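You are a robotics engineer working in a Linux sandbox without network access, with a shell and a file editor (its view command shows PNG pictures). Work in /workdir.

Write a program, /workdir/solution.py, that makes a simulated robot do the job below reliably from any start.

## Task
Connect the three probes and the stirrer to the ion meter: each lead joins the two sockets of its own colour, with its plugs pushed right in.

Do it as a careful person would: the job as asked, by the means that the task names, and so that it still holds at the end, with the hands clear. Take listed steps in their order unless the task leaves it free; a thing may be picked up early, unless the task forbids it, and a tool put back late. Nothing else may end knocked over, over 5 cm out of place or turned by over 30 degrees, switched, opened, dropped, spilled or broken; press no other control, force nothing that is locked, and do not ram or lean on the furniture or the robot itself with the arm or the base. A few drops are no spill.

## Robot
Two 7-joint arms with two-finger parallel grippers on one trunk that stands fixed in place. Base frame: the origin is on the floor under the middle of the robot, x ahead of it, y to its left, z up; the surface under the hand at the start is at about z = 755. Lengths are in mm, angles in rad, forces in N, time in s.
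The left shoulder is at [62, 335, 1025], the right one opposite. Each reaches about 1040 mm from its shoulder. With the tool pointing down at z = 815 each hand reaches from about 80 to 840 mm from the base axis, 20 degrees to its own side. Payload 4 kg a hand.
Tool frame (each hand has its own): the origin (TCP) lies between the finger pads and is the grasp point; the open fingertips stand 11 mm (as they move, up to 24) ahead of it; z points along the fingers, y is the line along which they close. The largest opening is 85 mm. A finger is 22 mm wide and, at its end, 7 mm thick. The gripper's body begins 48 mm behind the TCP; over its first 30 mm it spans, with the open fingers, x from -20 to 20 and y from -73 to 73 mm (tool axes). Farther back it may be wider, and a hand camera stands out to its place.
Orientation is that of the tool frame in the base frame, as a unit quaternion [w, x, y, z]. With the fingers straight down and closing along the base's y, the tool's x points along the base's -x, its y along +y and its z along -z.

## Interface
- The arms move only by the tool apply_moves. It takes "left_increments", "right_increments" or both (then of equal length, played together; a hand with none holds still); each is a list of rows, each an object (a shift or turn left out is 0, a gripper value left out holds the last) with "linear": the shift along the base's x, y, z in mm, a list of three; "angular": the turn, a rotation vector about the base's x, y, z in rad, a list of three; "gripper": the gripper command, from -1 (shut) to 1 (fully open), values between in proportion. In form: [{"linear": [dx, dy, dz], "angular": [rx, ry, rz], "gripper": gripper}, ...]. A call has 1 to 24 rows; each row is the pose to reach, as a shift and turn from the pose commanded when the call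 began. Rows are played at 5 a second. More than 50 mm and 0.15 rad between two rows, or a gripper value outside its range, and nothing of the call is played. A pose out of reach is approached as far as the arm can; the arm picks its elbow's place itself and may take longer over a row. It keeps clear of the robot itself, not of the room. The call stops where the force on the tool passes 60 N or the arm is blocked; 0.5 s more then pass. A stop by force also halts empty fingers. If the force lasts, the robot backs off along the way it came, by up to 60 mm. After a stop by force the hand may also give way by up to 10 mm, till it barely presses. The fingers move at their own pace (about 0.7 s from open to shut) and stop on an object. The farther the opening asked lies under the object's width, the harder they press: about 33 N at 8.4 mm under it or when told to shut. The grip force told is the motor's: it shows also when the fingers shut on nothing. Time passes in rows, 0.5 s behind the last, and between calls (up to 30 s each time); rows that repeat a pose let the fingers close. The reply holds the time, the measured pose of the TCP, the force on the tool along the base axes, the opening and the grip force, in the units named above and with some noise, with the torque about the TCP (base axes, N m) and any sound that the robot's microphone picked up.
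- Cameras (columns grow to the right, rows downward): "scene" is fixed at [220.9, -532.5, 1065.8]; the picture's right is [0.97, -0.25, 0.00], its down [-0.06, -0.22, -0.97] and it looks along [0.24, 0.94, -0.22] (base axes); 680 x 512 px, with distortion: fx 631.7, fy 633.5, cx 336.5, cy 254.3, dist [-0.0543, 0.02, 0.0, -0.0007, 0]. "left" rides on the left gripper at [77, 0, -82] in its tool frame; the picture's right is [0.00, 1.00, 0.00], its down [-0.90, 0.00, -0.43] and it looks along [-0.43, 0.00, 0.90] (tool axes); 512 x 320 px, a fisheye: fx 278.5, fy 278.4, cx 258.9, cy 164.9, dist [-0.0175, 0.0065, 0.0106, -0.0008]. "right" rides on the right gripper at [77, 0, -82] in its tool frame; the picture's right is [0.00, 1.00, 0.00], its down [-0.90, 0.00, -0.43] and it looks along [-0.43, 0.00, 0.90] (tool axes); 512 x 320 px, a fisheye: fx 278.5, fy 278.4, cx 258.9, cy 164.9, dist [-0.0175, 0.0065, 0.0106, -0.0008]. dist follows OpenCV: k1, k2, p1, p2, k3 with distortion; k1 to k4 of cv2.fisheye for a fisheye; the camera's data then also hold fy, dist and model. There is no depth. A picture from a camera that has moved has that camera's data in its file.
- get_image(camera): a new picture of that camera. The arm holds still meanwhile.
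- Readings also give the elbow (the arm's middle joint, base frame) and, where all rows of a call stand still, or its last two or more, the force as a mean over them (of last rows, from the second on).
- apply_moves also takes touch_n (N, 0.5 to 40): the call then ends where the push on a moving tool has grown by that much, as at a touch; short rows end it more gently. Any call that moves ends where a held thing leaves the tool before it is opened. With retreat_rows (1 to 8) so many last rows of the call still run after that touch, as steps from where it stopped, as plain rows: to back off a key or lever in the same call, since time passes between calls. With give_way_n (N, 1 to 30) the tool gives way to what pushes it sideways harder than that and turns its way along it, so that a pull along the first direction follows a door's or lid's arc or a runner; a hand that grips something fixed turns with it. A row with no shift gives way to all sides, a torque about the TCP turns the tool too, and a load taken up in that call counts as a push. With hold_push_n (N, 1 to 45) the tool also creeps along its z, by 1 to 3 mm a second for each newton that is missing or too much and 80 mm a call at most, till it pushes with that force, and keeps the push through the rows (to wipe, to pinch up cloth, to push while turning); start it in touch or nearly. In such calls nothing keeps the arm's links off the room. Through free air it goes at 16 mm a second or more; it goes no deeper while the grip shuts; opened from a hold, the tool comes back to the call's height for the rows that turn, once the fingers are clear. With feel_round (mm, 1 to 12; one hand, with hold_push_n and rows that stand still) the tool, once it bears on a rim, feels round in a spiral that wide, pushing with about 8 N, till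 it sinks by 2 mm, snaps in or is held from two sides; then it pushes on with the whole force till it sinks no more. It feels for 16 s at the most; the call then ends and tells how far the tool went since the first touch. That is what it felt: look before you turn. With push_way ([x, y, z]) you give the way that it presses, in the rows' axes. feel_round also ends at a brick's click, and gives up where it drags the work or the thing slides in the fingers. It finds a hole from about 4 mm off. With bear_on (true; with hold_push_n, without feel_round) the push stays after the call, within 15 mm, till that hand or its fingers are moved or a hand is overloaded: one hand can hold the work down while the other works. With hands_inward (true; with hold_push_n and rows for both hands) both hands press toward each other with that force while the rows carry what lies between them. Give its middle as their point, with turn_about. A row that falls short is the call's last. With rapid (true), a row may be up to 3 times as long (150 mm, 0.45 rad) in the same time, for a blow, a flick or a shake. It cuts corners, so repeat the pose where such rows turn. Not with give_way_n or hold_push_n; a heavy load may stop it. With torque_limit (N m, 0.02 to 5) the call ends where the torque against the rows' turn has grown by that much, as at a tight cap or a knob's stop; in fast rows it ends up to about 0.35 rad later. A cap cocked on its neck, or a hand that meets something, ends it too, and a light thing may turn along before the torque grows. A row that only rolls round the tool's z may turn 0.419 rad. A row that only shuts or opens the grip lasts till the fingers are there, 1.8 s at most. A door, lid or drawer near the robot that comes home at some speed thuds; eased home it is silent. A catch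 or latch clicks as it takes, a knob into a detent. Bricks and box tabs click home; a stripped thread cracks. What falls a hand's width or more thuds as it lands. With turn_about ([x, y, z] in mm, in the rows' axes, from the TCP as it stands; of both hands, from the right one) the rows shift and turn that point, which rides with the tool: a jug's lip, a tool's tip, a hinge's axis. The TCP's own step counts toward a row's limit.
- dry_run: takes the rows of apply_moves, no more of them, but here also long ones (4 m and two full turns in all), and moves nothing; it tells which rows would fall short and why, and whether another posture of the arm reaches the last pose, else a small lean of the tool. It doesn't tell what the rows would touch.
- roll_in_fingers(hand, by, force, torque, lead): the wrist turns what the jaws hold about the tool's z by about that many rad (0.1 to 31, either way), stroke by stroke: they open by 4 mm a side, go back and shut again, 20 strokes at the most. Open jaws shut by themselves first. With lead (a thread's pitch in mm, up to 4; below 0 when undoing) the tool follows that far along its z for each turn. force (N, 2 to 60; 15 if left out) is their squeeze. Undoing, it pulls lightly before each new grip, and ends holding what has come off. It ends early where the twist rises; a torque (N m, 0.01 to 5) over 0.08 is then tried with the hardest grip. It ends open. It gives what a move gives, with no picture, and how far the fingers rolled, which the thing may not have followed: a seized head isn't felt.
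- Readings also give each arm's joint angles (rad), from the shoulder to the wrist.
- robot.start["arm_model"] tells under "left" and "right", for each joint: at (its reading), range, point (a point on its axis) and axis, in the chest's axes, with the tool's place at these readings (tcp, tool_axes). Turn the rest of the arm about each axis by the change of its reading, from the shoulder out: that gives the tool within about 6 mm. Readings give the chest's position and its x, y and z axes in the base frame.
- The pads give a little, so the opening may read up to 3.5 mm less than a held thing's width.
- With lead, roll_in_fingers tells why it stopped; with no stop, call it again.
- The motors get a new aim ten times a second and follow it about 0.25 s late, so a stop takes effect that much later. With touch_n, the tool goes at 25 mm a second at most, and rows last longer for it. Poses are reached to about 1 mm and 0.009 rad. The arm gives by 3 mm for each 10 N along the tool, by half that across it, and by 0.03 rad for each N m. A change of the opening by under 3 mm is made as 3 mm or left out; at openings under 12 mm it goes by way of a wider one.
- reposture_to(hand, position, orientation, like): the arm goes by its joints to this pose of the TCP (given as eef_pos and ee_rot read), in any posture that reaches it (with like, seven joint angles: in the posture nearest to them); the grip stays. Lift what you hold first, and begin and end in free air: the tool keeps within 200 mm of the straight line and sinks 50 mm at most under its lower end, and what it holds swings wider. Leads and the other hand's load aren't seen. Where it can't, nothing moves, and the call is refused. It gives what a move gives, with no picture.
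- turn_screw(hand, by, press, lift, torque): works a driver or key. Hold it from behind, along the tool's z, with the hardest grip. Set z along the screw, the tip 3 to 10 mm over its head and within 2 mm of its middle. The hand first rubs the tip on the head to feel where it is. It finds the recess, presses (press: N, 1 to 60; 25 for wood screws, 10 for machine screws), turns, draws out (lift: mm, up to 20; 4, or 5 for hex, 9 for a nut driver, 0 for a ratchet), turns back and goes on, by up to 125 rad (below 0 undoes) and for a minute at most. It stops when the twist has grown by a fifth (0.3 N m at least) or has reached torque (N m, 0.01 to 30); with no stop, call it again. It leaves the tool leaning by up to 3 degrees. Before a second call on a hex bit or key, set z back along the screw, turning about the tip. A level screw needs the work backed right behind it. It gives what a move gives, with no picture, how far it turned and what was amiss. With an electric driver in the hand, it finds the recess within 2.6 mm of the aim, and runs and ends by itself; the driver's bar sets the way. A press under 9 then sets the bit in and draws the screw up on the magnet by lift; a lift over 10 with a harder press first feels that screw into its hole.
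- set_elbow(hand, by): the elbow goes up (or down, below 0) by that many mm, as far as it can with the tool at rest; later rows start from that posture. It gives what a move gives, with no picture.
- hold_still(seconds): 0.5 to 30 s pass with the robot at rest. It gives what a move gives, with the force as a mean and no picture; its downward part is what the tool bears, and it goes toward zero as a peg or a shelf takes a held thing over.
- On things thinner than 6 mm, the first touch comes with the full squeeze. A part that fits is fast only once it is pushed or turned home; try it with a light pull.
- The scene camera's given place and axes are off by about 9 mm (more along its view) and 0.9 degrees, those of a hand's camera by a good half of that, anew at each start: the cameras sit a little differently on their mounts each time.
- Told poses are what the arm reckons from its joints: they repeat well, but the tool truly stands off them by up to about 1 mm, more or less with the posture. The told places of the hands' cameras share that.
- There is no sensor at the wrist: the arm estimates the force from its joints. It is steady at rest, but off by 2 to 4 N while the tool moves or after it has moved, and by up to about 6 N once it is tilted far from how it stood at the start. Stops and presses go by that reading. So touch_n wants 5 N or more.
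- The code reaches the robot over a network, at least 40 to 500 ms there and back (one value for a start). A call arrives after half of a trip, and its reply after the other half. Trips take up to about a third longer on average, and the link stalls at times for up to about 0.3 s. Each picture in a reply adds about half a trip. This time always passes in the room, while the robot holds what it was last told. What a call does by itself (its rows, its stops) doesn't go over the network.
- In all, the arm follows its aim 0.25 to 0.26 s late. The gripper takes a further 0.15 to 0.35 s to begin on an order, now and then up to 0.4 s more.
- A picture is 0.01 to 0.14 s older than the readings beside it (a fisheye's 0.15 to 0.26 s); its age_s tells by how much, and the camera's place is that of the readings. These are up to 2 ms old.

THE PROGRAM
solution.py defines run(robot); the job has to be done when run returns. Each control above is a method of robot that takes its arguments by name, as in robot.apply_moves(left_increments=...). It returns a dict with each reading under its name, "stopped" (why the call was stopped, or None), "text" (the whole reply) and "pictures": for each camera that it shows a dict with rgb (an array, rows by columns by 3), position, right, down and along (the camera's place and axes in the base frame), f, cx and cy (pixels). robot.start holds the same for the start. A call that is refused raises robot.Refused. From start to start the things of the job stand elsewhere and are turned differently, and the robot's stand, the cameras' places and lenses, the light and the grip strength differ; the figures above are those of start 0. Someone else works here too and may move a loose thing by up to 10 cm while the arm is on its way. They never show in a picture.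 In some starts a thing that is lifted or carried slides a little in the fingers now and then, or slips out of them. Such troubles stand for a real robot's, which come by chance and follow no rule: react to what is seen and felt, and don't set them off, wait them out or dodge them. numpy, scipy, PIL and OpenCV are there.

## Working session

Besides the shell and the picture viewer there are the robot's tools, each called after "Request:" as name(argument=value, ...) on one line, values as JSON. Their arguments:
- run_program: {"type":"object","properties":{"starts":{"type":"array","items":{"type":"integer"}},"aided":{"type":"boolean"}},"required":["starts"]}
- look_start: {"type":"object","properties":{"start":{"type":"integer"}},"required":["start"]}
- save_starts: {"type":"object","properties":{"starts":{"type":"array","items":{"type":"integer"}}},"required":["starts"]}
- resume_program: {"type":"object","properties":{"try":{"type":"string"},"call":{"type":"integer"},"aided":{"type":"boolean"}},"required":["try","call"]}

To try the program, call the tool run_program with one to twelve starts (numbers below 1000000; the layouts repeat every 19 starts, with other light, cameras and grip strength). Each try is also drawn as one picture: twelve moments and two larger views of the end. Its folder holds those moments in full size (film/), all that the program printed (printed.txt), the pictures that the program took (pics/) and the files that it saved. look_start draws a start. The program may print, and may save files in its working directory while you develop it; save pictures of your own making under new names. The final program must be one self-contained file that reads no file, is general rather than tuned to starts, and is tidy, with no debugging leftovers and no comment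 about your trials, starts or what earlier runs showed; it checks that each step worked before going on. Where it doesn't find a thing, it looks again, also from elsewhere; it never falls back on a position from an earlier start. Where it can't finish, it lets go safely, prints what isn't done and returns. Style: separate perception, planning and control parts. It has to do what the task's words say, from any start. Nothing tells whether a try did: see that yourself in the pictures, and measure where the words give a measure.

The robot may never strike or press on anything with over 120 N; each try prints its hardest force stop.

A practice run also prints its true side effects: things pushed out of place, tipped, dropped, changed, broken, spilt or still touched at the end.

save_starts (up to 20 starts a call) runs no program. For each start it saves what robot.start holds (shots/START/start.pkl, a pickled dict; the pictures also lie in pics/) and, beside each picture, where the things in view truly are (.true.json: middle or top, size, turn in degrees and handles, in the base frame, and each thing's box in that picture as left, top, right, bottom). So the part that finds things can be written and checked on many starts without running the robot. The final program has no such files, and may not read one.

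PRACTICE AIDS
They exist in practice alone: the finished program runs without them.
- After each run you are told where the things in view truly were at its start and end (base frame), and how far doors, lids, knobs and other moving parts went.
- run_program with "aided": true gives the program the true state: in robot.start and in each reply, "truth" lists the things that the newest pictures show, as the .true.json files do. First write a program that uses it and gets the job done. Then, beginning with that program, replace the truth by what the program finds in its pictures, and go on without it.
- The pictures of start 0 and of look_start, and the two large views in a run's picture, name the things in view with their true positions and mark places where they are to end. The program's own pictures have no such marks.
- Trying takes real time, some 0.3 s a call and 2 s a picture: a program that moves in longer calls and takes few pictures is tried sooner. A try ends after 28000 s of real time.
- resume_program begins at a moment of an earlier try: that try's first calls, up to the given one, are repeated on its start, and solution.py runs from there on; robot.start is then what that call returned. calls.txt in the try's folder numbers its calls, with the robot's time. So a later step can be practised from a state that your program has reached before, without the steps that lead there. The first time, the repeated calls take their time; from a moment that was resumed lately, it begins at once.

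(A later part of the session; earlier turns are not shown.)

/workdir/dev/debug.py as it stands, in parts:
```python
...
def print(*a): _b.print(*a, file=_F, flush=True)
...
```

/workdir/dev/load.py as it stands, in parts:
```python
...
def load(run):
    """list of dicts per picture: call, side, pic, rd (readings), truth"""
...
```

```bash
cd /workdir && for s in 1 3 0; do echo "=== $s"; cut -c1-330 runs/017_start$s/debug.txt; done
```

```text
=== 1
[3] right ion meter [527.  44.] 12 0.95
[3] right chromatograph [ 476. -140.] 0 0.99
[10] left probe stand [500. 284.] 15 0.93
[35] left mount [-3.7 -3.  -6.1] [-0.2  0.2 -0.2] [497.3 283.3] 14.0
[65] right mount [-0.9 -2.1  9.1] [-0.3  0.4 -0.1] [530.9  45. ] 13.4
[69]    blue [672.4 -46. ] -164 cost inf
[69]    green [422.5 -32.2] -92 cost 0.0
[69]    yellow [ 369.9 -165.2] -93 cost 0.0
[69]    red [392.4 -73.3] -92 cost 0.0
[72] pick right green [423.2 -32.3] -93 tilt/skew [25.  0.] 0.0 cost 0.0 T [424.0, -32.0, 761.0] -4.0 90
[79]    height -0.0 opening 12.0 grip 39.5
[86]    sight moved [-0.3  0.3] -0.1 ['0', '1', '2', '3', 'blue', 'green', 'red', 'yellow']
[97]    brace [160.  23.  79.] height -0.3 F [ 1.2 -1.6 37.7] moved [-0.6  0.8 -0.3] gap 96
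[99]    aim ['blue', 'green', 'red', 'yellow'] moved [0.1 0.2 0. ]
[101]    feel 0 0 tip [ 2.9 -0.3  0.6] F [-5.8 -2.3 -0.2] T(ax,side,top) [0.2 0.6 0.2] tilt 89
[109]    push 3.6@8 4.4@10 5.3@13 5.6@16 6.1@18 6.4@21 9.8@20 snap 10.1@25 tip [10.1 -0.4  0.3] F [-25.   -0.6  -2. ] T(ax,side,top) [ 0.2  0.3 -0.1] tilt 86
[113]    unbrace F [ 1.1 -1.6 38. ] moved [-0.6  0.8 -0.3]
[124]    blue [342.1 -28.9] -91 cost 4.9
[124]    yellow [ 369.7 -164.7] -91 cost 0.0
[124]    red [392.3 -73.2] -92 cost 0.0
[127] pick right red [392.8 -73.5] -91 tilt/skew [25.  0.] 0.0 cost 0.0 T [393.0, -73.0, 761.0] -3.0 90
[134]    height 0.1 opening 12.0 grip 39.5
[141]    sight moved [-1.4 -0.6] -0.1 ['0', '1', '2', '3', 'blue', 'red', 'yellow']
[154]    brace [160. -69.  79.] height -0.2 F [-0.1  0.1 38.2] moved [-0.6  1.1 -0.4] gap 88
[156]    aim ['red', 'yellow'] moved [-0.1  0.6  0. ]
[159]    feel 0 0 tip [ 4.4 -0.5  0.8] F [-4.4  0.6 -0.2] T(ax,side,top) [0.7 0.9 0.1] tilt 88
[164]    push 4.9@7 6.3@10 7.8@10 9.0@10 snap 10.2@13 tip [10.2 -0.2  0.8] F [-13.2  -0.6  -3. ] T(ax,side,top) [ 0.   0.6 -0.2] tilt 87
[168]    unbrace F [ 0.2  0.3 38.3] moved [-0.6  1.1 -0.4]
[180]    blue [342.3 -29.5] -91 cost 3.9
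[180]    yellow [ 370.4 -164.9] -95 cost 0.0
[184] pick right blue [342.8 -30.3] -92 tilt/skew [38.  0.] -2.5 cost 3.6 T [343.0, -29.0, 761.0] 0.0 90
[190]    height -0.1 opening 12.0 grip 39.8
[192] SETBACK the blue plug has to be taken anew
[192] lay down at [326.8 -21.1 781. ] -91
the blue plug has to be taken anew
[201]    blue [325.7 -28.7] -92 cost 0.0
[201]    yellow [ 370.1 -164.7] -94 cost 0.0
[204] pick right blue [325.8 -29.4] -93 tilt/skew [25.  0.] 0.0 cost 0.0 T [326.0, -29.0, 761.0] 0.0 90
[211]    height -0.0 opening 12.0 grip 39.9
[218]    sight moved [-1.  -0.8] 0.2 ['0', '1', '2', '3', 'blue', 'yellow']
[233]    brace [160.  69.  79.] height -0.3 F [ 1.2  1.1 37.6] moved [-0.5  0.3 -0.2] gap 92
[235]    aim ['blue', 'yellow'] moved [0.4 0.7 0. ]
[238]    feel 0 0 tip [ 3.1 -0.1  0.8] F [-5.2  0.3  0.4] T(ax,side,top) [ 0.5  0.3 -0.8] tilt 89
[245]    push 3.7@7 4.6@10 5.3@13 6.3@15 8.9@14 9.8@16 snap 10.2@18 tip [10.2 -0.3  0.9] F [-18.3  -2.   -3.7] T(ax,side,top) [ 0.5  1.  -0.4] tilt 87
[249]    unbrace F [ 1.2  1.1 37.8] moved [-0.5  0.3 -0.3]
[260]    yellow [ 369.6 -164.7] -89 cost 0.0
[263] pick right yellow [ 370.6 -163.8] -89 tilt/skew [25.  0.] 0.0 cost 0.0 T [371.0, -164.0, 761.0] -1.0 90
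[272]    height -0.0 opening 12.0 grip 40.0
[278]    sight moved [-2.1 -0.7] 0.0 ['0', '1', '2', '3', 'yellow']
[290]    brace [160. -23.  79.] height -0.5 F [ 0.9 -2.  38.1] moved [-0.8  0.6  0. ] gap 89
[292]    aim ['yellow'] moved [0.1 0.2 0. ]
[294]    feel 0 0 tip [ 3.2 -0.3  0.4] F [-5.3 -0.9 -0.4] T(ax,side,top) [ 0.5  0.8 -0.4] tilt 89
[302]    push 4.0@8 4.7@10 5.4@13 5.8@15 6.5@19 9.0@18 10.7@19 snap 10.7@22 tip [10.7 -0.3  0.2] F [-22.4  -1.1  -2.9] T(ax,side,top) [0.3 0.4 0.3] tilt 88
[306]    unbrace F [ 0.8 -2.1 38.1] moved [-0.8  0.6  0. ]
[323]    red [406.5 374.3] 85 cost 0.0
[323]    yellow [382.1 315.8] 82 cost 0.2
[323]    green [449.8 412.6] 74 cost 3.2
[323]    blue [347.8 414.6] 68 cost 1.0
[327] pick left red [407.1 375.1] 84 tilt/skew [25.  0.] 0.0 cost 0.0 T [407.0, 375.0, 761.0] -5.0 90
[335]    height 0.1 opening 12.0 grip 39.3
[337]    held: back 24.5 side -1.0 opening 12.0 T(ax,side,top) [ 0.4  1.  -0.5] tilt 90
[341]    held: back 24.5 side -1.1 opening 12.0 T(ax,side,top) [1.2 1.5 0.1] tilt 107
[341]    sight moved [0.1 0.2] 0.0 ['blue', 'green', 'yellow']
[345]    aim ['red'] moved [ 0.8 -0.1  0. ]
[347]    feel 0 0 tip [ 2.3 -1.4 -0. ] F [-7.1 -2.   2. ] T(ax,side,top) [ 1.3  1.3 -0.1] tilt 90
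[355]    push 2.8@9 3.7@12 4.5@15 8.1@11 snap 9.1@14 9.8@16 12.2@13 13.4@16 tip [13.4  3.9 -0.1] F [-16.1   3.5  -3. ] T(ax,side,top) [ 1.   2.1 -0.4] tilt 89
[364]    probe yellow moved [ 0.8 -3.5  0. ]
[368]    yellow [380.4 313.1] 73 cost 2.6
[368]    green [446.9 406.5] 72 cost 3.8
[368]    blue [347.6 414.6] 65 cost 1.0
[372] pick left yellow [381.6 314. ] 70 tilt/skew [25.  0.] 2.5 cost 0.2 T [381.0, 314.0, 761.0] -19.0 90
[378]    height 0.2 opening 12.0 grip 39.6
[385]    held: back 24.5 side -1.2 opening 12.0 T(ax,side,top) [2.1 0.8 0.6] tilt 0
[385]    aim ['blue', 'yellow'] moved [0.1 0.  0. ]
[387]    feel 0 0 tip [ 2.2 -0.5 -0.2] F [-5.7 -0.3 -1.5] T(ax,side,top) [1.8 0.7 0.4] tilt 1
[391]    push 3.2@8 3.5@10 7.4@8 snap 7.3@12 tip [ 7.3 -0.5  0. ] F [-11.7  -1.2  -2.6] T(ax,side,top) [2.7 0.7 0.1] tilt 1
[401]    probe green moved [-0.2  0.1  0. ]
[405]    green [447.  405.9] 72 cost 4.0
[405]    blue [347.7 414.3] 66 cost 1.0
[409] pick left green [447.1 404.9] 70 tilt/skew [12. 10.] 0.0 cost 4.0 T [447.0, 406.0, 761.0] -19.0 90
[415]    height -0.2 opening 12.0 grip 40.0
[417]    held: back 3.5 side 0.4 opening 12.0 T(ax,side,top) [13.8  0.3 -0.4] tilt 90
[417] SETBACK the green plug has to be taken anew
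[417] lay down at [406.6 420.8 781.1] 72
the green plug has to be taken anew
[428]    probe green moved [-0.  -0.3  0. ]
[432]    green [405.3 418.4] 74 cost 0.0
[432]    blue [347.7 414.3] 66 cost 1.0
[436] pick left green [405.7 418. ] 71 tilt/skew [25.  0.] 0.0 cost 0.0 T [406.0, 418.0, 761.0] -18.0 90
[442]    height 0.3 opening 12.0 grip 39.8
[450]    aim ['blue'] moved [0.1 0.3 0. ]
[450] SETBACK the green socket of the probe stand is not where it was
[450] lay down at [403.2 407.9 781.7] 74
# 453 reposture_to REFUSED it found no way there; nothing moved
the green socket of the probe stand is not where it was
[469]    probe green moved [-0.1 -0.1  0. ]
[473]    green [409.5 421.2] 100 cost 0.0
[473]    blue [347.7 414.2] 66 cost 1.0
[477] pick left green [409.1 421.3] 94 tilt/skew [25.  0.] 0.0 cost 0.0 T [409.0, 420.0, 765.0] 94.0 68
[483]    height 0.3 opening 12.0 grip 39.8
[485]    held: back 24.0 side -1.2 opening 12.0 T(ax,side,top) [0.1 1.7 3.8] tilt 68
[491]    held: back 23.0 side -1.0 opening 12.0 T(ax,side,top) [1.9 0.5 3.9] tilt 21
[491]    aim ['blue'] moved [0.1 0.1 0. ]
[491] SETBACK the green socket of the probe stand is not where it was
[491] lay down at [412.2 411.5 781.7] 100
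the green socket of the probe stand is not where it was
[507]    probe green moved [-0.1 -0.2  0. ]
[511]    green [419. 418.] 136 cost 1.0
[511]    blue [347.9 414.3] 65 cost 1.0
[518] pick left blue [348.4 413.9] 67 tilt/skew [25. 10.] 0.0 cost 1.0 T [348.0, 415.0, 761.0] -25.0 90
[524]    height -0.4 opening 12.0 grip 39.5
[526]    held: back 25.0 side -1.3 opening 12.0 T(ax,side,top) [1.7 0.7 0.7] tilt 90
# 528 reposture_to REFUSED it found no way there; nothing moved
[533] SETBACK the blue plug lies askew in the fingers
[533] lay down at [357.1 401.4 781.7] 95
# 535 reposture_to REFUSED it found no way there; nothing moved
the blue plug lies askew in the fingers
[547] DONE {'green', 'yellow', 'red', 'blue'} {'yellow', 'red'} ['heard: snap', 'heard: snap', 'heard: snap', 'heard: snap', 'heard: snap', 'heard: snap']
=== 3
[4] right ion meter [590.  98.] -24 0.95
[4] right chromatograph [530. -83.] 0 1.0
[13] left probe stand [581. 305.] 0 0.98
[41] left mount [-0.6 -3.9 -5.7] [ 0.1  0.5 -0.1] [579.6 310.5] -0.5
[70] right mount [-1.1 -1.3 -9.5] [-0.2  0.1 -0. ] [587.   98.7] -23.0
[74]    blue [377.1  11.4] -95 cost 0.2
[74]    green [464.4 -90.5] -93 cost 3.4
[74]    yellow [363.9 -95.1] -87 cost 0.0
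[74]    red [450.9  -9.1] -88 cost 0.2
[77] pick right red [451.5  -9.1] -89 tilt/skew [25.  0.] 0.0 cost 0.0 T [452.0, -9.0, 761.0] 2.0 90
[85]    height -0.1 opening 12.0 grip 25.2
[91]    sight moved [-0.2  0.1] 0.4 ['0', '1', '2', '3', 'green', 'yellow']
# 102 stops so far: 1 | stopped in row 3 (left hand): the arm was blocked (hand on something outside); the commanded pose is now the measured one
[102]    unbrace F [-0.1 -1.1  3.5] moved [-0.4  1.4 -0.2]
# 103 stops so far: 1
# 104 stops so far: 1
# 105 stops so far: 1
# 106 stops so far: 1
# 107 stops so far: 1
[107] SETBACK the left hand was stopped: stopped in row 3 (left hand): the arm was blocked (hand on something outside); the commanded pose is now the measured one
[107] lay down at [434.7   2.  781.7] -88
# 108 stops so far: 1
# 109 stops so far: 1
# 110 stops so far: 1
# 112 stops so far: 1
# 113 stops so far: 1
# 114 stops so far: 1
the left hand was stopped: stopped in row 3 (left hand): the arm was blocked (hand on something outside); the commanded pose is now the measured one
# 115 stops so far: 1
# 116 stops so far: 1
[117]    blue [377.4  11.6] -91 cost 0.2
[117]    green [464.6 -90.5] -93 cost 3.2
[117]    yellow [363.6 -95.9] -87 cost 0.0
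[117]    red [434.9 -10.1] -89 cost 0.0
# 118 stops so far: 1
# 119 stops so far: 1
[120] pick right blue [377.5  11.9] -89 tilt/skew [25.  0.] 2.5 cost 0.9 T [378.0, 12.0, 761.0] 0.0 90
# 121 stops so far: 1
# 122 stops so far: 1
# 124 stops so far: 1
# 125 stops so far: 1
# 126 stops so far: 1
[126]    height -0.1 opening 12.0 grip 26.1
# 127 stops so far: 1
# 129 stops so far: 1
# 130 stops so far: 1
# 131 stops so far: 1
[132]    sight moved [ 0.2 -0.2] -0.2 ['0', '1', '2', '3', 'green', 'yellow']
# 133 stops so far: 1
# 134 stops so far: 1
# 135 stops so far: 1
# 136 stops so far: 1
# 137 stops so far: 1
# 138 stops so far: 1
# 139 stops so far: 1
# 141 stops so far: 1
# 142 stops so far: 1
# 143 stops so far: 2 | stopped in row 3 (left hand): the arm was blocked (hand on something outside); the commanded pose is now the measured one
[143]    unbrace F [-0.6 -1.   1.7] moved [-1.1  0.6 -0.1]
# 144 stops so far: 2
# 145 stops so far: 2
# 146 stops so far: 2
# 147 stops so far: 2
# 148 stops so far: 2
[148] SETBACK the left hand was stopped: stopped in row 3 (left hand): the arm was blocked (hand on something outside); the commanded pose is now the measured one
[148] lay down at [391.7  23.  781.7] -91
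# 149 stops so far: 2
# 150 stops so far: 2
# 151 stops so far: 2
# 152 stops so far: 2
# 153 stops so far: 2
# 155 stops so far: 2
# 156 stops so far: 2
# 157 stops so far: 2
the left hand was stopped: stopped in row 3 (left hand): the arm was blocked (hand on something outside); the commanded pose is now the measured one
# 158 stops so far: 2
# 159 stops so far: 2
[160]    blue [390.8  10.6] -91 cost 0.0
[160]    green [464.4 -90.5] -93 cost 3.2
[160]    yellow [364.1 -95.8] -91 cost 0.0
[160]    red [434.9  -9.9] -89 cost 0.0
# 161 stops so far: 2
# 162 stops so far: 2
[163] pick right red [435.6  -8.9] -87 tilt/skew [25.  0.] 0.0 cost 0.0 T [436.0, -9.0, 761.0] 2.0 90
# 164 stops so far: 2
# 165 stops so far: 2
# 167 stops so far: 2
# 168 stops so far: 2
# 169 stops so far: 2
[169]    height -0.1 opening 12.0 grip 25.7
# 170 stops so far: 2
# 172 stops so far: 2
# 173 stops so far: 2
# 174 stops so far: 2
[175]    sight moved [-0.2  0. ] 0.0 ['0', '1', '2', '3', 'green', 'yellow']
# 176 stops so far: 2
# 177 stops so far: 2
# 178 stops so far: 2
# 179 stops so far: 2
# 180 stops so far: 2
# 181 stops so far: 2
# 182 stops so far: 2
# 184 stops so far: 2
# 185 stops so far: 2
# 186 stops so far: 2
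[186]    brace [160.  23.  79.] height 0.2 F [ 2.6 -1.  37.8] moved [-0.8  0.  -0.1] gap 90
# 187 stops so far: 2
[188]    aim ['green', 'red', 'yellow'] moved [0.1 0.3 0. ]
# 189 stops so far: 2
# 190 stops so far: 2
[190]    feel 0 0 tip [ 2.1 -0.5  0.7] F [-6.2 -0.4  1.8] T(ax,side,top) [1.  0.3 0.1] tilt 87
# 191 stops so far: 2
# 192 stops so far: 2
# 193 stops so far: 2
# 194 stops so far: 2
# 195 stops so far: 2
# 196 stops so far: 2
# 197 heard: snap | stops so far: 2
# 198 stops so far: 2
[198]    push 3.0@8 3.4@11 4.2@15 4.6@18 4.6@21 7.3@24 16.2@18 snap 17.1@21 tip [17.1  5.3  0.5] F [-21.    0.7  -2.1] T(ax,side,top) [ 0.4  0.2 -0.1] tilt 86
# 199 stops so far: 2
# 200 stops so far: 2
# 201 stops so far: 2
# 202 stops so far: 2
[202]    unbrace F [ 3.6 -3.  35.9] moved [1.5 0.7 0. ]
# 203 stops so far: 2
# 204 stops so far: 2
# 205 stops so far: 2
# 206 stops so far: 2
# 207 stops so far: 2
# 208 stops so far: 2
# 209 stops so far: 2
# 210 stops so far: 2
# 211 stops so far: 2
# 212 stops so far: 2
[213]    blue [390.7  11. ] -91 cost 0.0
[213]    green [464.5 -90.2] -94 cost 3.0
[213]    yellow [365.  -95.7] -86 cost 0.0
# 214 stops so far: 2
# 215 stops so far: 2
# 216 stops so far: 2
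[217] pick right green [465.5 -90.4] -93 tilt/skew [50.  0.] 0.0 cost 3.0 T [466.0, -89.0, 761.0] -5.0 90
# 218 stops so far: 2
# 219 stops so far: 2
# 221 stops so far: 2
# 222 stops so far: 2
# 223 stops so far: 2
[223]    height -0.2 opening 12.0 grip 26.0
# 224 stops so far: 2
[225]    held: back 16.0 side -1.0 opening 12.0 T(ax,side,top) [-0.7  0.2 -0.2] tilt 90
[225] SETBACK the green plug has to be taken anew
[225] lay down at [434.5 -61.1 779.2] -94
# 226 stops so far: 2
# 227 stops so far: 2
# 228 stops so far: 2
# 230 stops so far: 2
# 231 stops so far: 2
# 232 stops so far: 2
the green plug has to be taken anew
# 233 stops so far: 2
# 234 stops so far: 2
# 235 stops so far: 2
[236]    blue [391.   11.1] -91 cost 0.0
[236]    green [432.7 -74.8] -94 cost 0.0
[236]    yellow [365.2 -95.3] -84 cost 0.0
# 237 stops so far: 2
# 238 stops so far: 2
[239] pick right green [433.6 -74.1] -94 tilt/skew [25.  0.] 0.0 cost 0.0 T [434.0, -74.0, 761.0] -4.0 90
# 240 stops so far: 2
# 241 stops so far: 2
# 242 stops so far: 2
# 243 stops so far: 2
# 245 stops so far: 2
# 246 stops so far: 2
# 247 stops so far: 2
[247]    height -0.2 opening 12.0 grip 25.0
# 248 stops so far: 2
# 250 stops so far: 2
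# 251 stops so far: 2
# 252 stops so far: 2
[253]    sight moved [-6.8 -4.6] 2.6 ['0', '1', '2', '3', 'green', 'yellow']
# 254 stops so far: 2
# 255 stops so far: 2
# 256 stops so far: 2
# 257 stops so far: 2
# 258 stops so far: 2
# 259 stops so far: 2
# 260 stops so far: 2
# 261 stops so far: 2
# 262 stops so far: 2
# 263 stops so far: 2
# 265 stops so far: 2
# 266 stops so far: 2
# 267 stops so far: 3 | stopped in row 3 (left hand): the arm was blocked (hand on something outside); the commanded pose is now the measured one
[267]    unbrace F [-0.1 -0.8  2.2] moved [-0.8  1.2 -0.3]
# 268 stops so far: 3
# 269 stops so far: 3
# 270 stops so far: 3
# 271 stops so far: 3
# 272 stops so far: 3
[272] SETBACK the left hand was stopped: stopped in row 3 (left hand): the arm was blocked (hand on something outside); the commanded pose is now the measured one
[272] lay down at [432.4 -63.8 781.7] -94
# 273 stops so far: 3
# 274 stops so far: 3
# 275 stops so far: 3
# 276 stops so far: 3
# 277 stops so far: 3
# 278 stops so far: 3
# 280 stops so far: 3
# 281 stops so far: 3
# 282 stops so far: 3
the left hand was stopped: stopped in row 3 (left hand): the arm was blocked (hand on something outside); the commanded pose is now the measured one
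# 283 stops so far: 3
# 284 stops so far: 3
# 285 stops so far: 3
# 286 stops so far: 3
# 287 stops so far: 3
[287] DONE {'red'} set() ['heard: snap']
=== 0
[4] right ion meter [620. 155.] -15 0.95
[4] right chromatograph [569. -41.] 0 1.0
[11] left probe stand [590. 392.] 6 0.99
[25] MOVED ion meter [620. 155.] [629. 164.] 3
[39] left mount [-3.4 -1.6  2. ] [-0.2 -0.   0.2] [585.9 388.3] 7.1
[66] right mount [6.7 6.3 3.1] [ 0.1 -0.1  0.2] [628.7 160.7] -12.4
[70]    blue [455.   30.9] -90 cost 0.0
[70]    green [509.8   5.7] -82 cost 0.2
[70]    yellow [405.6 -14.1] -92 cost 0.0
[70]    red [526.6 -50.1] -93 cost 4.0
[73] pick right green [509.7   6. ] -81 tilt/skew [25.  0.] 0.0 cost 0.0 T [510.0, 6.0, 761.0] 10.0 90
[79]    height 0.2 opening 12.0 grip 32.2
[85]    sight moved [-0.3  0.3] -0.0 ['0', '1', '2', '3', 'blue', 'green', 'red', 'yellow']
# 99 stops so far: 1 | stopped in row 3 (left hand): the arm was blocked (hand on something outside); the commanded pose is now the measured one
[99]    unbrace F [-1.4  1.4  3.2] moved [-0.8  0.3  0.2]
# 100 stops so far: 1
# 101 stops so far: 1
# 102 stops so far: 1
# 103 stops so far: 1
# 104 stops so far: 1
[104] SETBACK the left hand was stopped: stopped in row 3 (left hand): the arm was blocked (hand on something outside); the commanded pose is now the measured one
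[104] lay down at [493.7  17.4 781.7] -82
# 105 stops so far: 1
# 106 stops so far: 1
# 107 stops so far: 1
# 108 stops so far: 1
# 110 stops so far: 1
# 111 stops so far: 1
# 112 stops so far: 1
the left hand was stopped: stopped in row 3 (left hand): the arm was blocked (hand on something outside); the commanded pose is now the measured one
# 113 stops so far: 1
# 114 stops so far: 1
[115]    blue [454.6  32.7] -86 cost 0.0
[115]    green [494.8   5.4] -84 cost 0.0
[115]    yellow [405.9 -14.3] -90 cost 0.0
[115]    red [526.7 -50.5] -93 cost 4.0
# 116 stops so far: 1
# 117 stops so far: 1
[118] pick right blue [454.9  31.9] -85 tilt/skew [25.  0.] 0.0 cost 0.0 T [455.0, 32.0, 761.0] 5.0 90
# 119 stops so far: 1
# 120 stops so far: 1
# 121 stops so far: 1
# 122 stops so far: 1
# 123 stops so far: 1
# 125 stops so far: 1
# 126 stops so far: 1
# 127 stops so far: 1
[127]    height 0.2 opening 12.0 grip 32.7
# 128 stops so far: 1
# 130 stops so far: 1
# 131 stops so far: 1
# 132 stops so far: 1
[133]    sight moved [-0.   0.1] 0.0 ['0', '1', '2', 'blue', 'green', 'red', 'yellow']
# 134 stops so far: 1
# 135 stops so far: 1
# 136 stops so far: 1
# 137 stops so far: 1
# 138 stops so far: 1
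# 139 stops so far: 1
# 140 stops so far: 1
# 142 stops so far: 1
# 143 stops so far: 1
# 144 stops so far: 2 | stopped in row 3 (left hand): the arm was blocked (hand on something outside); the commanded pose is now the measured one
[144]    unbrace F [-0.8  0.8  1.1] moved [-1.1  0.4  0. ]
# 145 stops so far: 2
# 146 stops so far: 2
# 147 stops so far: 2
# 148 stops so far: 2
# 149 stops so far: 2
[149] SETBACK the left hand was stopped: stopped in row 3 (left hand): the arm was blocked (hand on something outside); the commanded pose is now the measured one
[149] lay down at [454.3  42.9 781.7] -86
# 150 stops so far: 2
# 151 stops so far: 2
# 152 stops so far: 2
# 153 stops so far: 2
# 155 stops so far: 2
# 156 stops so far: 2
# 157 stops so far: 2
the left hand was stopped: stopped in row 3 (left hand): the arm was blocked (hand on something outside); the commanded pose is now the measured one
# 158 stops so far: 2
# 159 stops so far: 2
[160]    blue [454.6  32.2] -83 cost 0.0
[160]    green [495.    4.9] -82 cost 0.0
[160]    yellow [405.4 -10. ] -85 cost 0.0
[160]    red [526.9 -50.5] -94 cost 4.0
# 161 stops so far: 2
# 162 stops so far: 2
[163] pick right yellow [405.6  -9.8] -83 tilt/skew [25.  0.] 0.0 cost 0.0 T [405.0, -10.0, 761.0] 7.0 90
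# 164 stops so far: 2
# 165 stops so far: 2
# 166 stops so far: 2
# 168 stops so far: 2
# 169 stops so far: 2
# 170 stops so far: 2
[170]    height 0.2 opening 12.0 grip 32.7
# 171 stops so far: 2
# 173 stops so far: 2
# 174 stops so far: 2
# 175 stops so far: 2
[176]    sight moved [-0.1  0. ] 0.0 ['0', '1', '2', '3', 'blue', 'green', 'red', 'yellow']
# 177 stops so far: 2
# 178 stops so far: 2
# 179 stops so far: 2
# 180 stops so far: 2
# 181 stops so far: 2
# 182 stops so far: 2
# 183 stops so far: 2
# 184 stops so far: 2
# 185 stops so far: 2
# 187 stops so far: 2
# 188 stops so far: 2
# 189 stops so far: 3 | stopped in row 3 (left hand): the arm was blocked (hand on something outside); the commanded pose is now the measured one
[189]    unbrace F [-1.3  0.4  1.8] moved [ 0.   1.1 -0.2]
# 190 stops so far: 3
# 191 stops so far: 3
# 192 stops so far: 3
# 193 stops so far: 3
# 194 stops so far: 3
[194] SETBACK the left hand was stopped: stopped in row 3 (left hand): the arm was blocked (hand on something outside); the commanded pose is now the measured one
[194] lay down at [404.6   0.9 781.7] -85
# 195 stops so far: 3
# 196 stops so far: 3
# 197 stops so far: 3
# 199 stops so far: 3
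# 200 stops so far: 3
# 201 stops so far: 3
the left hand was stopped: stopped in row 3 (left hand): the arm was blocked (hand on something outside); the commanded pose is now the measured one
# 202 stops so far: 3
# 203 stops so far: 3
# 204 stops so far: 3
[204] DONE set() set() []
```

```bash
cd /workdir && for s in 10 17 14; do echo "=== $s"; cut -c1-330 runs/017_start$s/debug.txt; done
```

```text
=== 10
[4] right ion meter [698.  83.] -9 0.95
[4] right chromatograph [ 635. -137.] 0 1.0
[12] left probe stand [680. 284.] 33 0.96
[42] left mount [1.1 0.1 5.2] [-0.2 -0.   0.2] [689.7 280.8] 31.9
[75] right mount [  3.9  -6.3 -12.7] [0.  0.1 0.2] [691.8  89.4] -5.0
[79]    blue [504.6 -80.5] -98 cost 0.0
[79]    green [ 518.  -147.4] -102 cost 0.0
[79]    yellow [432.5 -36. ] -90 cost 0.0
[79]    red [ 450.2 -145.2] -104 cost 0.0
[82] pick right blue [504.5 -79.8] -97 tilt/skew [25.  0.] 0.0 cost 0.0 T [505.0, -81.0, 761.0] -9.0 90
[89]    height -0.3 opening 11.9 grip 43.9
[95]    sight moved [-0.3  0.1] 0.4 ['1', '2', '3', 'green', 'yellow']
# 106 stops so far: 1 | stopped in row 3 (left hand): the arm was blocked (hand on something outside); the commanded pose is now the measured one
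[106]    unbrace F [-1.  -1.3  1.4] moved [-0.7  0.5 -0.1]
# 107 stops so far: 1
# 108 stops so far: 1
# 109 stops so far: 1
# 110 stops so far: 1
# 111 stops so far: 1
# 112 stops so far: 1
[112] SETBACK the left hand was stopped: stopped in row 3 (left hand): the arm was blocked (hand on something outside); the commanded pose is now the measured one
[112] lay down at [507.1 -68.5 781.7] -98
# 113 stops so far: 1
# 114 stops so far: 1
# 115 stops so far: 1
# 116 stops so far: 1
# 118 stops so far: 1
# 119 stops so far: 1
# 120 stops so far: 1
the left hand was stopped: stopped in row 3 (left hand): the arm was blocked (hand on something outside); the commanded pose is now the measured one
# 121 stops so far: 1
# 122 stops so far: 1
[123]    blue [505.8 -81. ] -95 cost 0.0
[123]    green [ 517.9 -147.3] -102 cost 0.0
[123]    yellow [432.  -34.3] -85 cost 0.0
[123]    red [ 449.5 -144.5] -94 cost 0.0
# 124 stops so far: 1
# 125 stops so far: 1
[126] pick right green [ 518.1 -146.3] -100 tilt/skew [25.  0.] 0.0 cost 0.0 T [519.0, -147.0, 761.0] -11.0 90
# 127 stops so far: 1
# 128 stops so far: 1
# 130 stops so far: 1
# 131 stops so far: 1
# 132 stops so far: 1
[132]    height -0.2 opening 11.9 grip 44.0
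# 133 stops so far: 1
# 135 stops so far: 1
# 136 stops so far: 1
# 137 stops so far: 1
[138]    sight moved [ 0.1 -0.3] -0.0 ['1', '2', '3', 'green', 'yellow']
# 139 stops so far: 1
# 140 stops so far: 1
# 141 stops so far: 1
# 142 stops so far: 1
# 143 stops so far: 1
# 144 stops so far: 1
# 145 stops so far: 1
# 146 stops so far: 1
# 147 stops so far: 1
# 148 stops so far: 1
# 150 stops so far: 1
# 151 stops so far: 2 | stopped in row 3 (left hand): the arm was blocked (hand on something outside); the commanded pose is now the measured one
[151]    unbrace F [ 0.6 -0.1  1.6] moved [-0.4  0.6 -0.6]
# 152 stops so far: 2
# 153 stops so far: 2
# 154 stops so far: 2
# 155 stops so far: 2
# 156 stops so far: 2
[156] SETBACK the left hand was stopped: stopped in row 3 (left hand): the arm was blocked (hand on something outside); the commanded pose is now the measured one
[156] lay down at [ 521.2 -135.5  781.7] -102
# 157 stops so far: 2
# 158 stops so far: 2
# 159 stops so far: 2
# 160 stops so far: 2
# 161 stops so far: 2
# 163 stops so far: 2
# 164 stops so far: 2
# 165 stops so far: 2
the left hand was stopped: stopped in row 3 (left hand): the arm was blocked (hand on something outside); the commanded pose is now the measured one
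# 166 stops so far: 2
# 167 stops so far: 2
[168]    blue [505.5 -81.1] -91 cost 0.0
[168]    green [ 518.4 -148.5] -100 cost 0.0
[168]    yellow [431.9 -34.2] -85 cost 0.0
[168]    red [ 449.6 -144.8] -93 cost 0.0
# 169 stops so far: 2
# 170 stops so far: 2
[171] pick right yellow [429.4 -35.1] -91 tilt/skew [25.  0.] 0.0 cost 0.0 T [430.0, -36.0, 761.0] -1.0 90
# 172 stops so far: 2
# 173 stops so far: 2
# 174 stops so far: 2
# 175 stops so far: 2
# 177 stops so far: 2
# 178 stops so far: 2
# 179 stops so far: 2
[179]    height -0.1 opening 11.9 grip 44.4
# 180 stops so far: 2
[181]    held: back 26.8 side 0.6 opening 11.9 T(ax,side,top) [-0.4 -1.  -0.5] tilt 90
# 182 stops so far: 2
# 183 stops so far: 2
# 184 stops so far: 2
[185]    sight moved [-0.1  0.3] -0.3 ['1', '2', '3', 'green', 'yellow']
# 186 stops so far: 2
# 187 stops so far: 2
# 188 stops so far: 2
# 189 stops so far: 2
# 190 stops so far: 2
# 191 stops so far: 2
# 192 stops so far: 2
# 193 stops so far: 2
# 194 stops so far: 2
# 196 stops so far: 2
# 197 stops so far: 3 | stopped in row 3 (left hand): the arm was blocked (hand on something outside); the commanded pose is now the measured one
[197]    unbrace F [-1.1  0.3  2.6] moved [-0.3  1.  -0.6]
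# 198 stops so far: 3
# 199 stops so far: 3
# 200 stops so far: 3
# 201 stops so far: 3
# 202 stops so far: 3
[202] SETBACK the left hand was stopped: stopped in row 3 (left hand): the arm was blocked (hand on something outside); the commanded pose is now the measured one
[202] lay down at [476.3  -6.  781.7] -85
# 203 stops so far: 3
# 204 stops so far: 3
# 205 stops so far: 3
# 207 stops so far: 3
# 208 stops so far: 3
# 209 stops so far: 3
the left hand was stopped: stopped in row 3 (left hand): the arm was blocked (hand on something outside); the commanded pose is now the measured one
# 210 stops so far: 3
# 211 stops so far: 3
# 212 stops so far: 3
# 213 stops so far: 3
[213] DONE set() set() []
=== 17
[3] right ion meter [500. 119.] -9 0.91
[3] right chromatograph [476. -86.] 0 0.98
[10] MOVED ion meter [500. 119.] [509. 134.] 3
[10] left probe stand [521. 350.] -3 0.97
[35] left mount [-4.5  2.4 -8.2] [ 0.2 -0.3 -0.3] [511.1 345. ] -2.0
[43] MOVED ion meter [509. 134.] [500. 122.] -3
[63] right mount [ 1.5 -0.6 -9.4] [-0.7  0.2 -0.1] [499.5 123.9] -7.4
[67]    blue [332.6 -16. ] -89 cost 0.0
[67]    green [447.8  17.7] -92 cost 10.5
[67]    yellow [ 301.5 -115.1] -89 cost 0.0
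[67]    red [385.8 -63.8] -92 cost 0.0
[70] pick right blue [332.8 -16.1] -85 tilt/skew [25.  0.] 0.0 cost 0.0 T [333.0, -16.0, 761.0] 3.0 90
[76]    height -0.3 opening 12.2 grip 32.6
[82]    held: back 25.2 side -1.0 opening 12.2 T(ax,side,top) [ 1.   1.4 -0.1] tilt 110
[82]    sight moved [-0.3  0.1] 0.1 ['0', '1', 'green', 'red', 'yellow']
[94]    brace [160.  69.  79.] height 0.0 F [ 3.  -2.2 36.7] moved [-1.   0.2  0.1] gap 58
[96]    aim ['blue', 'green', 'yellow'] moved [-0.1  0.1  0. ]
[99]    feel 0 0 tip [ 3.3 -0.7 -0.2] F [-5.6 -2.2 -0.7] T(ax,side,top) [0.5 0.7 0.1] tilt 90
[104]    push 4.4@8 5.1@12 6.0@15 10.1@13 snap 10.2@17 tip [10.2 -0.9 -0.2] F [-16.6  -2.8  -1.5] T(ax,side,top) [-0.3  0.9 -0.1] tilt 89
[109]    unbrace F [ 3.  -2.2 36.8] moved [-1.   0.2  0.1]
[120]    green [447.9  18.1] -92 cost 10.1
[120]    yellow [ 301.6 -114.9] -86 cost 0.0
[120]    red [385.9 -64. ] -94 cost 0.0
[123] pick right red [386.1 -63.2] -89 tilt/skew [25.  0.] 0.0 cost 0.0 T [387.0, -63.0, 761.0] -1.0 90
[129]    height -0.2 opening 12.2 grip 32.8
[135]    sight moved [-1.   0.1] -0.1 ['0', '2', 'green', 'red', 'yellow']
[146]    brace [160. -69.  79.] height 0.1 F [-0.9 -0.7 39. ] moved [-0.9  1.  -0.3] gap 81
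[148]    aim ['green', 'red', 'yellow'] moved [ 0.7 -0.4  0. ]
[151]    feel 0 0 tip [ 3.5 -1.2  0.7] F [-4.5 -0.4  0.8] T(ax,side,top) [0.3 1.  0.2] tilt 87
[156]    push 4.3@6 5.2@9 6.9@12 8.5@13 snap 9.4@16 tip [ 9.4 -1.3  0.6] F [-16.1  -2.8  -2.9] T(ax,side,top) [ 0.3  0.1 -0.1] tilt 87
[160]    unbrace F [-0.9 -0.6 39.6] moved [-0.9  1.  -0.3]
[171]    green [448.  18.] -93 cost inf
[171]    yellow [ 301.3 -115. ] -85 cost 0.0
[175] pick right yellow [ 302.  -114.3] -89 tilt/skew [25.  0.] 0.0 cost 0.0 T [302.0, -114.0, 761.0] 3.0 90
[181]    height -0.3 opening 12.2 grip 32.8
[187]    sight moved [-1.1  0.4] 0.0 ['0', 'green', 'yellow']
[197]    brace [160. -23.  79.] height 0.0 F [ 1.1 -0.7 37.5] moved [-0.5  0.7 -0.4] gap 76
[199]    aim ['green', 'yellow'] moved [ 0.4 -0.2  0. ]
[204]    feel 0 0 tip [ 3.  -0.8  0.2] F [-4.6 -0.8 -1.8] T(ax,side,top) [0.  0.5 0.6] tilt 88
[209]    push 4.0@8 4.8@9 5.8@13 8.4@12 snap 9.6@15 tip [ 9.6 -1.   0.1] F [-14.9  -3.2  -2.6] T(ax,side,top) [0.5 0.5 0.4] tilt 88
[213]    unbrace F [ 1.1 -0.5 37.6] moved [-0.5  0.7 -0.4]
[223]    green [447.8  18.1] -92 cost inf
[227]    green [447.1  15.9] -94 cost inf
no plug to take for green
[234]    green [448.1  17.7] -94 cost inf
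[238]    green [447.1  16.4] -92 cost inf
no plug to take for green
[245]    green [447.8  18.2] -92 cost inf
[249]    green [446.9  16.1] -95 cost 13.1
there is no room to take the green plug
[257] DONE {'red', 'blue', 'yellow'} set() ['heard: snap', 'heard: snap', 'heard: snap']
=== 14
[4] right ion meter [608.  65.] -9 0.96
[4] right chromatograph [ 584. -137.] 0 1.0
[13] MOVED ion meter [608.  65.] [590.  59.] 0
[13] left probe stand [638. 260.] 6 0.76
[38] MOVED probe stand [638. 260.] [656. 257.] -6
[38] left mount [3.5 3.7 6.1] [-0.   0.1  0.1] [646.3 259.7] 2.3
[51] MOVED ion meter [590.  59.] [605.  65.] 0
[66] right mount [-4.  -1.3  3.7] [ 0.4  0.2 -0.9] [599.9  61.9] -7.9
[70]    blue [ 539.  -166.8] -76 cost 4.0
[70]    green [536.8 -87.5] -91 cost 17.3
[70]    yellow [ 437.6 -155.8] -87 cost 0.0
[70]    red [497.2 -88.7] -84 cost 3.2
[73] pick right red [496.7 -89. ] -86 tilt/skew [25.  0.] -2.5 cost 2.2 T [498.0, -89.0, 761.0] 7.0 90
[82]    height -0.0 opening 12.2 grip 41.2
[88]    sight moved [-0.3 -0.2] -0.0 ['0', '2', 'blue', 'green', 'red', 'yellow']
# 100 stops so far: 1 | stopped in row 3 (left hand): the arm was blocked (hand on something outside); the commanded pose is now the measured one
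[100]    unbrace F [-2.1 -0.1  1.8] moved [ 0.1  1.  -0.3]
# 101 stops so far: 1
# 102 stops so far: 1
# 103 stops so far: 1
# 104 stops so far: 1
# 105 stops so far: 1
[105] SETBACK the left hand was stopped: stopped in row 3 (left hand): the arm was blocked (hand on something outside); the commanded pose is now the measured one
[105] lay down at [481.6 -77.3 781.7] -84
# 106 stops so far: 1
# 107 stops so far: 1
# 108 stops so far: 1
# 109 stops so far: 1
# 110 stops so far: 1
# 111 stops so far: 1
# 113 stops so far: 1
# 114 stops so far: 1
# 115 stops so far: 1
the left hand was stopped: stopped in row 3 (left hand): the arm was blocked (hand on something outside); the commanded pose is now the measured one
# 116 stops so far: 1
# 117 stops so far: 1
[118]    blue [ 538.8 -166.5] -74 cost 4.0
[118]    green [536.4 -87.8] -93 cost 17.3
[118]    yellow [ 437.1 -155.6] -88 cost 0.0
[118]    red [482.3 -88. ] -85 cost 0.0
# 119 stops so far: 1
# 120 stops so far: 1
[121] pick right red [481.8 -88.1] -83 tilt/skew [25.  0.] 0.0 cost 0.0 T [483.0, -88.0, 761.0] 6.0 90
# 122 stops so far: 1
# 123 stops so far: 1
# 124 stops so far: 1
# 125 stops so far: 1
# 127 stops so far: 1
# 128 stops so far: 1
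# 129 stops so far: 1
[129]    height 0.2 opening 12.2 grip 41.9
# 130 stops so far: 1
# 132 stops so far: 1
# 133 stops so far: 1
# 134 stops so far: 1
[135]    sight moved [0.1 0.1] 0.1 ['0', '2', 'blue', 'green', 'red', 'yellow']
# 136 stops so far: 1
# 137 stops so far: 1
# 138 stops so far: 1
# 139 stops so far: 1
# 140 stops so far: 1
# 141 stops so far: 1
# 142 stops so far: 1
# 143 stops so far: 1
# 145 stops so far: 1
# 146 stops so far: 1
# 147 stops so far: 2 | stopped in row 3 (left hand): the arm was blocked (hand on something outside); the commanded pose is now the measured one
[147]    unbrace F [-0.8  2.   2.4] moved [-0.3  0.8 -0.3]
# 148 stops so far: 2
# 149 stops so far: 2
# 150 stops so far: 2
# 151 stops so far: 2
# 152 stops so far: 2
[152] SETBACK the left hand was stopped: stopped in row 3 (left hand): the arm was blocked (hand on something outside); the commanded pose is now the measured one
[152] lay down at [481.9 -75.8 781.7] -85
# 153 stops so far: 2
# 154 stops so far: 2
# 155 stops so far: 2
# 157 stops so far: 2
# 158 stops so far: 2
# 159 stops so far: 2
the left hand was stopped: stopped in row 3 (left hand): the arm was blocked (hand on something outside); the commanded pose is now the measured one
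# 160 stops so far: 2
# 161 stops so far: 2
[162]    blue [ 539.  -166.8] -77 cost 4.0
[162]    green [536.6 -87.3] -89 cost 18.4
[162]    yellow [ 437.4 -155.8] -87 cost 0.0
[162]    red [482.1 -87.7] -84 cost 0.0
# 163 stops so far: 2
# 164 stops so far: 2
[165] pick right yellow [ 437. -155.] -85 tilt/skew [25.  0.] 0.0 cost 0.0 T [438.0, -155.0, 761.0] 2.0 90
# 166 stops so far: 2
# 167 stops so far: 2
# 169 stops so far: 2
# 170 stops so far: 2
# 171 stops so far: 2
[171]    height 0.1 opening 12.2 grip 42.3
# 172 stops so far: 2
[173]    held: back 25.8 side 0.7 opening 12.2 T(ax,side,top) [ 0.1 -1.1  0.3] tilt 90
# 174 stops so far: 2
# 175 stops so far: 2
# 176 stops so far: 2
[177]    sight moved [-0.1  0.1] -0.0 ['0', '1', 'blue', 'green', 'red', 'yellow']
# 178 stops so far: 2
# 179 stops so far: 2
# 180 stops so far: 2
# 181 stops so far: 2
# 182 stops so far: 2
# 183 stops so far: 2
# 184 stops so far: 2
# 186 stops so far: 2
# 187 stops so far: 2
# 188 stops so far: 3 | stopped in row 3 (left hand): the arm was blocked (hand on something outside); the commanded pose is now the measured one
[188]    unbrace F [-1.9  1.6  2.4] moved [-0.7  1.  -0.7]
# 189 stops so far: 3
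# 190 stops so far: 3
# 191 stops so far: 3
# 192 stops so far: 3
# 193 stops so far: 3
[193] SETBACK the left hand was stopped: stopped in row 3 (left hand): the arm was blocked (hand on something outside); the commanded pose is now the measured one
[193] lay down at [ 437.4 -143.4  781.7] -87
# 194 stops so far: 3
# 195 stops so far: 3
# 196 stops so far: 3
# 198 stops so far: 3
# 199 stops so far: 3
# 200 stops so far: 3
the left hand was stopped: stopped in row 3 (left hand): the arm was blocked (hand on something outside); the commanded pose is now the measured one
# 201 stops so far: 3
# 202 stops so far: 3
# 203 stops so far: 3
# 204 stops so far: 3
[204] DONE set() set() []
```

```bash
cd /workdir; cat dev/load.py; cat > /tmp/a.py <<'E'
import sys,pickle,numpy as np
np.set_printoptions(precision=1,suppress=True,linewidth=200)
for s,a,b in ((3,96,103),(0,94,100),(1,92,98),(10,101,107)):
    log=pickle.load(open(f'runs/017_start{s}/log.pkl','rb'))
    print(s)
    for i in range(a,b):
        n,kw,r=log[i]
        rows=kw.get('left_increments')
        print(i,n,np.array(rows[-1]['linear']) if rows else '',{k:v for k,v in kw.items() if 'incr' not in k and k not in('position','orientation','like')},r.get('left_eef_pos'),r.get('left_contact_force'),r.get('stopped'))
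E
python /tmp/a.py
```

```text
import pickle,json,glob,time,sys,os
for f in sorted(glob.glob('/workdir/src/[0-2]_*.py')): exec(compile(open(f).read(),f,'exec'))
np.set_printoptions(precision=1,suppress=True,linewidth=170)
def load(run):
    """list of dicts per picture: call, side, pic, rd (readings), truth"""
    d=f'/workdir/runs/{run}'; log=pickle.load(open(d+'/log.pkl','rb'))
    files=[f for f in sorted(glob.glob(d+'/pics/*.png'),key=lambda f:int(os.path.basename(f).split('_')[0])) if not os.path.basename(f).startswith('000_')]
    out=[]; rd={}; k=0
    for n,(name,kw,rep) in enumerate(log):
        if 'time' in rep: rd=rep
        if name=='get_image':
            pic=dict(rep['pictures'][kw['camera']]); pic['rgb']=cv2.imread(files[k])[...,::-1].copy()
            assert kw['camera'] in files[k]
            out.append(dict(call=n,side=kw['camera'],pic=pic,rd=rd,truth=rep.get('truth'),file=files[k])); k+=1
    return out,log
def mont(ims,cols,out='/workdir/v/m.png'):
    h=max(i.shape[0] for i in ims); w=max(i.shape[1] for i in ims)
    ims=[(np.clip(i,0,1)*255).astype(np.uint8) if i.dtype!=np.uint8 else i for i in ims]
    ims=[np.dstack([i]*3) if i.ndim==2 else i for i in ims]
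    ims=[np.pad(i,((0,h-i.shape[0]+2),(0,w-i.shape[1]+2),(0,0)),constant_values=128) for i in ims]
    while len(ims)%cols: ims.append(np.zeros_like(ims[0]))
    cv2.imwrite(out,np.vstack([np.hstack(ims[i:i+cols]) for i in range(0,len(ims),cols)])[...,::-1])
3
96 reposture_to  {'hand': 'left'} [742.5, 66.0, 899.1] [-1.0, -0.4, -1.7] None
97 apply_moves [0. 0. 0.] {} [742.3, 65.9, 899.3] [-1.0, -0.6, -1.7] None
98 apply_moves [  0.2   0.1 -23.8] {'touch_n': 14} [742.4, 65.9, 875.3] [0.3, -2.7, 0.3] None
99 apply_moves [  0.1   0.1 -22.8] {'touch_n': 5} [743.0, 66.5, 859.7] [-1.2, -1.7, -0.1] stopped in row 6 (left hand): the force on the tool changed by as much as was asked; the commanded pose now lies on the row's line, as far along as the tool got
100 apply_moves [ -3.9   2.2 -15.2] {} [742.7, 66.7, 859.7] [0.2, -3.4, 13.7] None
101 apply_moves [ -3.9   1.6 -15. ] {} [742.4, 67.0, 859.5] [2.0, -2.8, 28.4] None
102 apply_moves [-1.5  0.6 -7.1] {} [742.6, 67.9, 859.5] [-1.1, -1.7, 1.8] stopped in row 3 (left hand): the arm was blocked (hand on something outside); the commanded pose is now the measured one
0
94 apply_moves [-0.7 -0.4  0.3] {'touch_n': 14} [787.9, 151.2, 877.1] [-1.0, 0.5, 0.3] None
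95 apply_moves [ 0.5  0.1 -0.8] {'touch_n': 14} [788.6, 151.6, 876.2] [-2.8, 0.5, -1.1] None
96 apply_moves [ -0.2  -0.3 -22.9] {'touch_n': 5} [788.9, 151.8, 860.0] [-3.8, 1.6, -0.2] stopped in row 6 (left hand): the force on the tool changed by as much as was asked; the commanded pose now lies on the row's line, as far along as the tool got
97 apply_moves [ -4.7   1.4 -16. ] {} [788.4, 151.7, 860.0] [-0.2, 0.4, 14.5] None
98 apply_moves [ -4.7   1.4 -16. ] {} [787.9, 151.9, 860.2] [2.1, -0.2, 29.3] None
99 apply_moves [-1.8  0.4 -7.6] {} [788.1, 152.1, 860.2] [-3.2, 2.9, 2.6] stopped in row 3 (left hand): the arm was blocked (hand on something outside); the commanded pose is now the measured one
1
92 apply_moves [ -0.5   0.3 -23.7] {'touch_n': 14} [681.1, 116.2, 874.3] [0.3, -1.8, -2.0] None
93 apply_moves [ 0.8 -0.3 -0.4] {'touch_n': 14} [682.1, 116.2, 874.2] [1.0, -2.5, -2.3] None
94 apply_moves [ -0.2  -0.3 -23.3] {'touch_n': 5} [682.5, 115.7, 857.6] [0.5, -1.0, -1.2] stopped in row 6 (left hand): the force on the tool changed by as much as was asked; the commanded pose now lies on the row's line, as far along as the tool got
95 apply_moves [ -2.9   2.  -12.6] {} [682.2, 115.9, 857.5] [1.2, -2.4, 13.3] None
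96 apply_moves [ -2.9   2.  -12.6] {} [682.0, 116.2, 857.4] [1.6, -2.5, 28.0] None
97 apply_moves [-1.6  1.1 -6.7] {} [681.9, 116.5, 857.3] [2.2, -2.5, 36.2] None
10
101 reposture_to  {'hand': 'left'} [854.7, 146.8, 900.3] [0.0, 0.9, 1.1] None
102 apply_moves [0. 0. 0.] {} [854.4, 146.8, 900.5] [0.0, 0.7, 0.8] None
103 apply_moves [ -0.1  -0.1 -24.2] {'touch_n': 14} [854.2, 146.6, 875.8] [0.0, 0.0, 1.3] None
104 apply_moves [  0.1   0.1 -22.5] {'touch_n': 5} [854.3, 146.8, 860.1] [-0.4, -0.1, 1.6] stopped in row 6 (left hand): the force on the tool changed by as much as was asked; the commanded pose now lies on the row's line, as far along as the tool got
105 apply_moves [ -5.3   1.  -18.7] {} [853.8, 146.9, 860.1] [1.1, -1.2, 15.4] None
106 apply_moves [ -5.4   1.  -18.7] {} [853.6, 147.3, 860.0] [-1.0, -0.6, 2.2] stopped in row 3 (left hand): the arm was blocked (hand on something outside); the commanded pose is now the measured one
```

```bash
cd /workdir; cat dev/show.py; python dev/show.py 017_start1 345 385 450 491 533 417
```

```text
# show.py run call call ... : montage of the pictures taken at these calls
import sys
exec(open('/workdir/dev/load.py').read())
pics,log=load(sys.argv[1]); want=[int(a) for a in sys.argv[2:]]
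ims=[]
for w in want:
    p=min(pics,key=lambda p:abs(p['call']-w)); im=p['pic']['rgb'].copy(); cv2.putText(im,str(p['call']),(4,16),0,0.55,(255,0,255),2); ims.append(im)
mont(ims,min(3,len(ims)))
```

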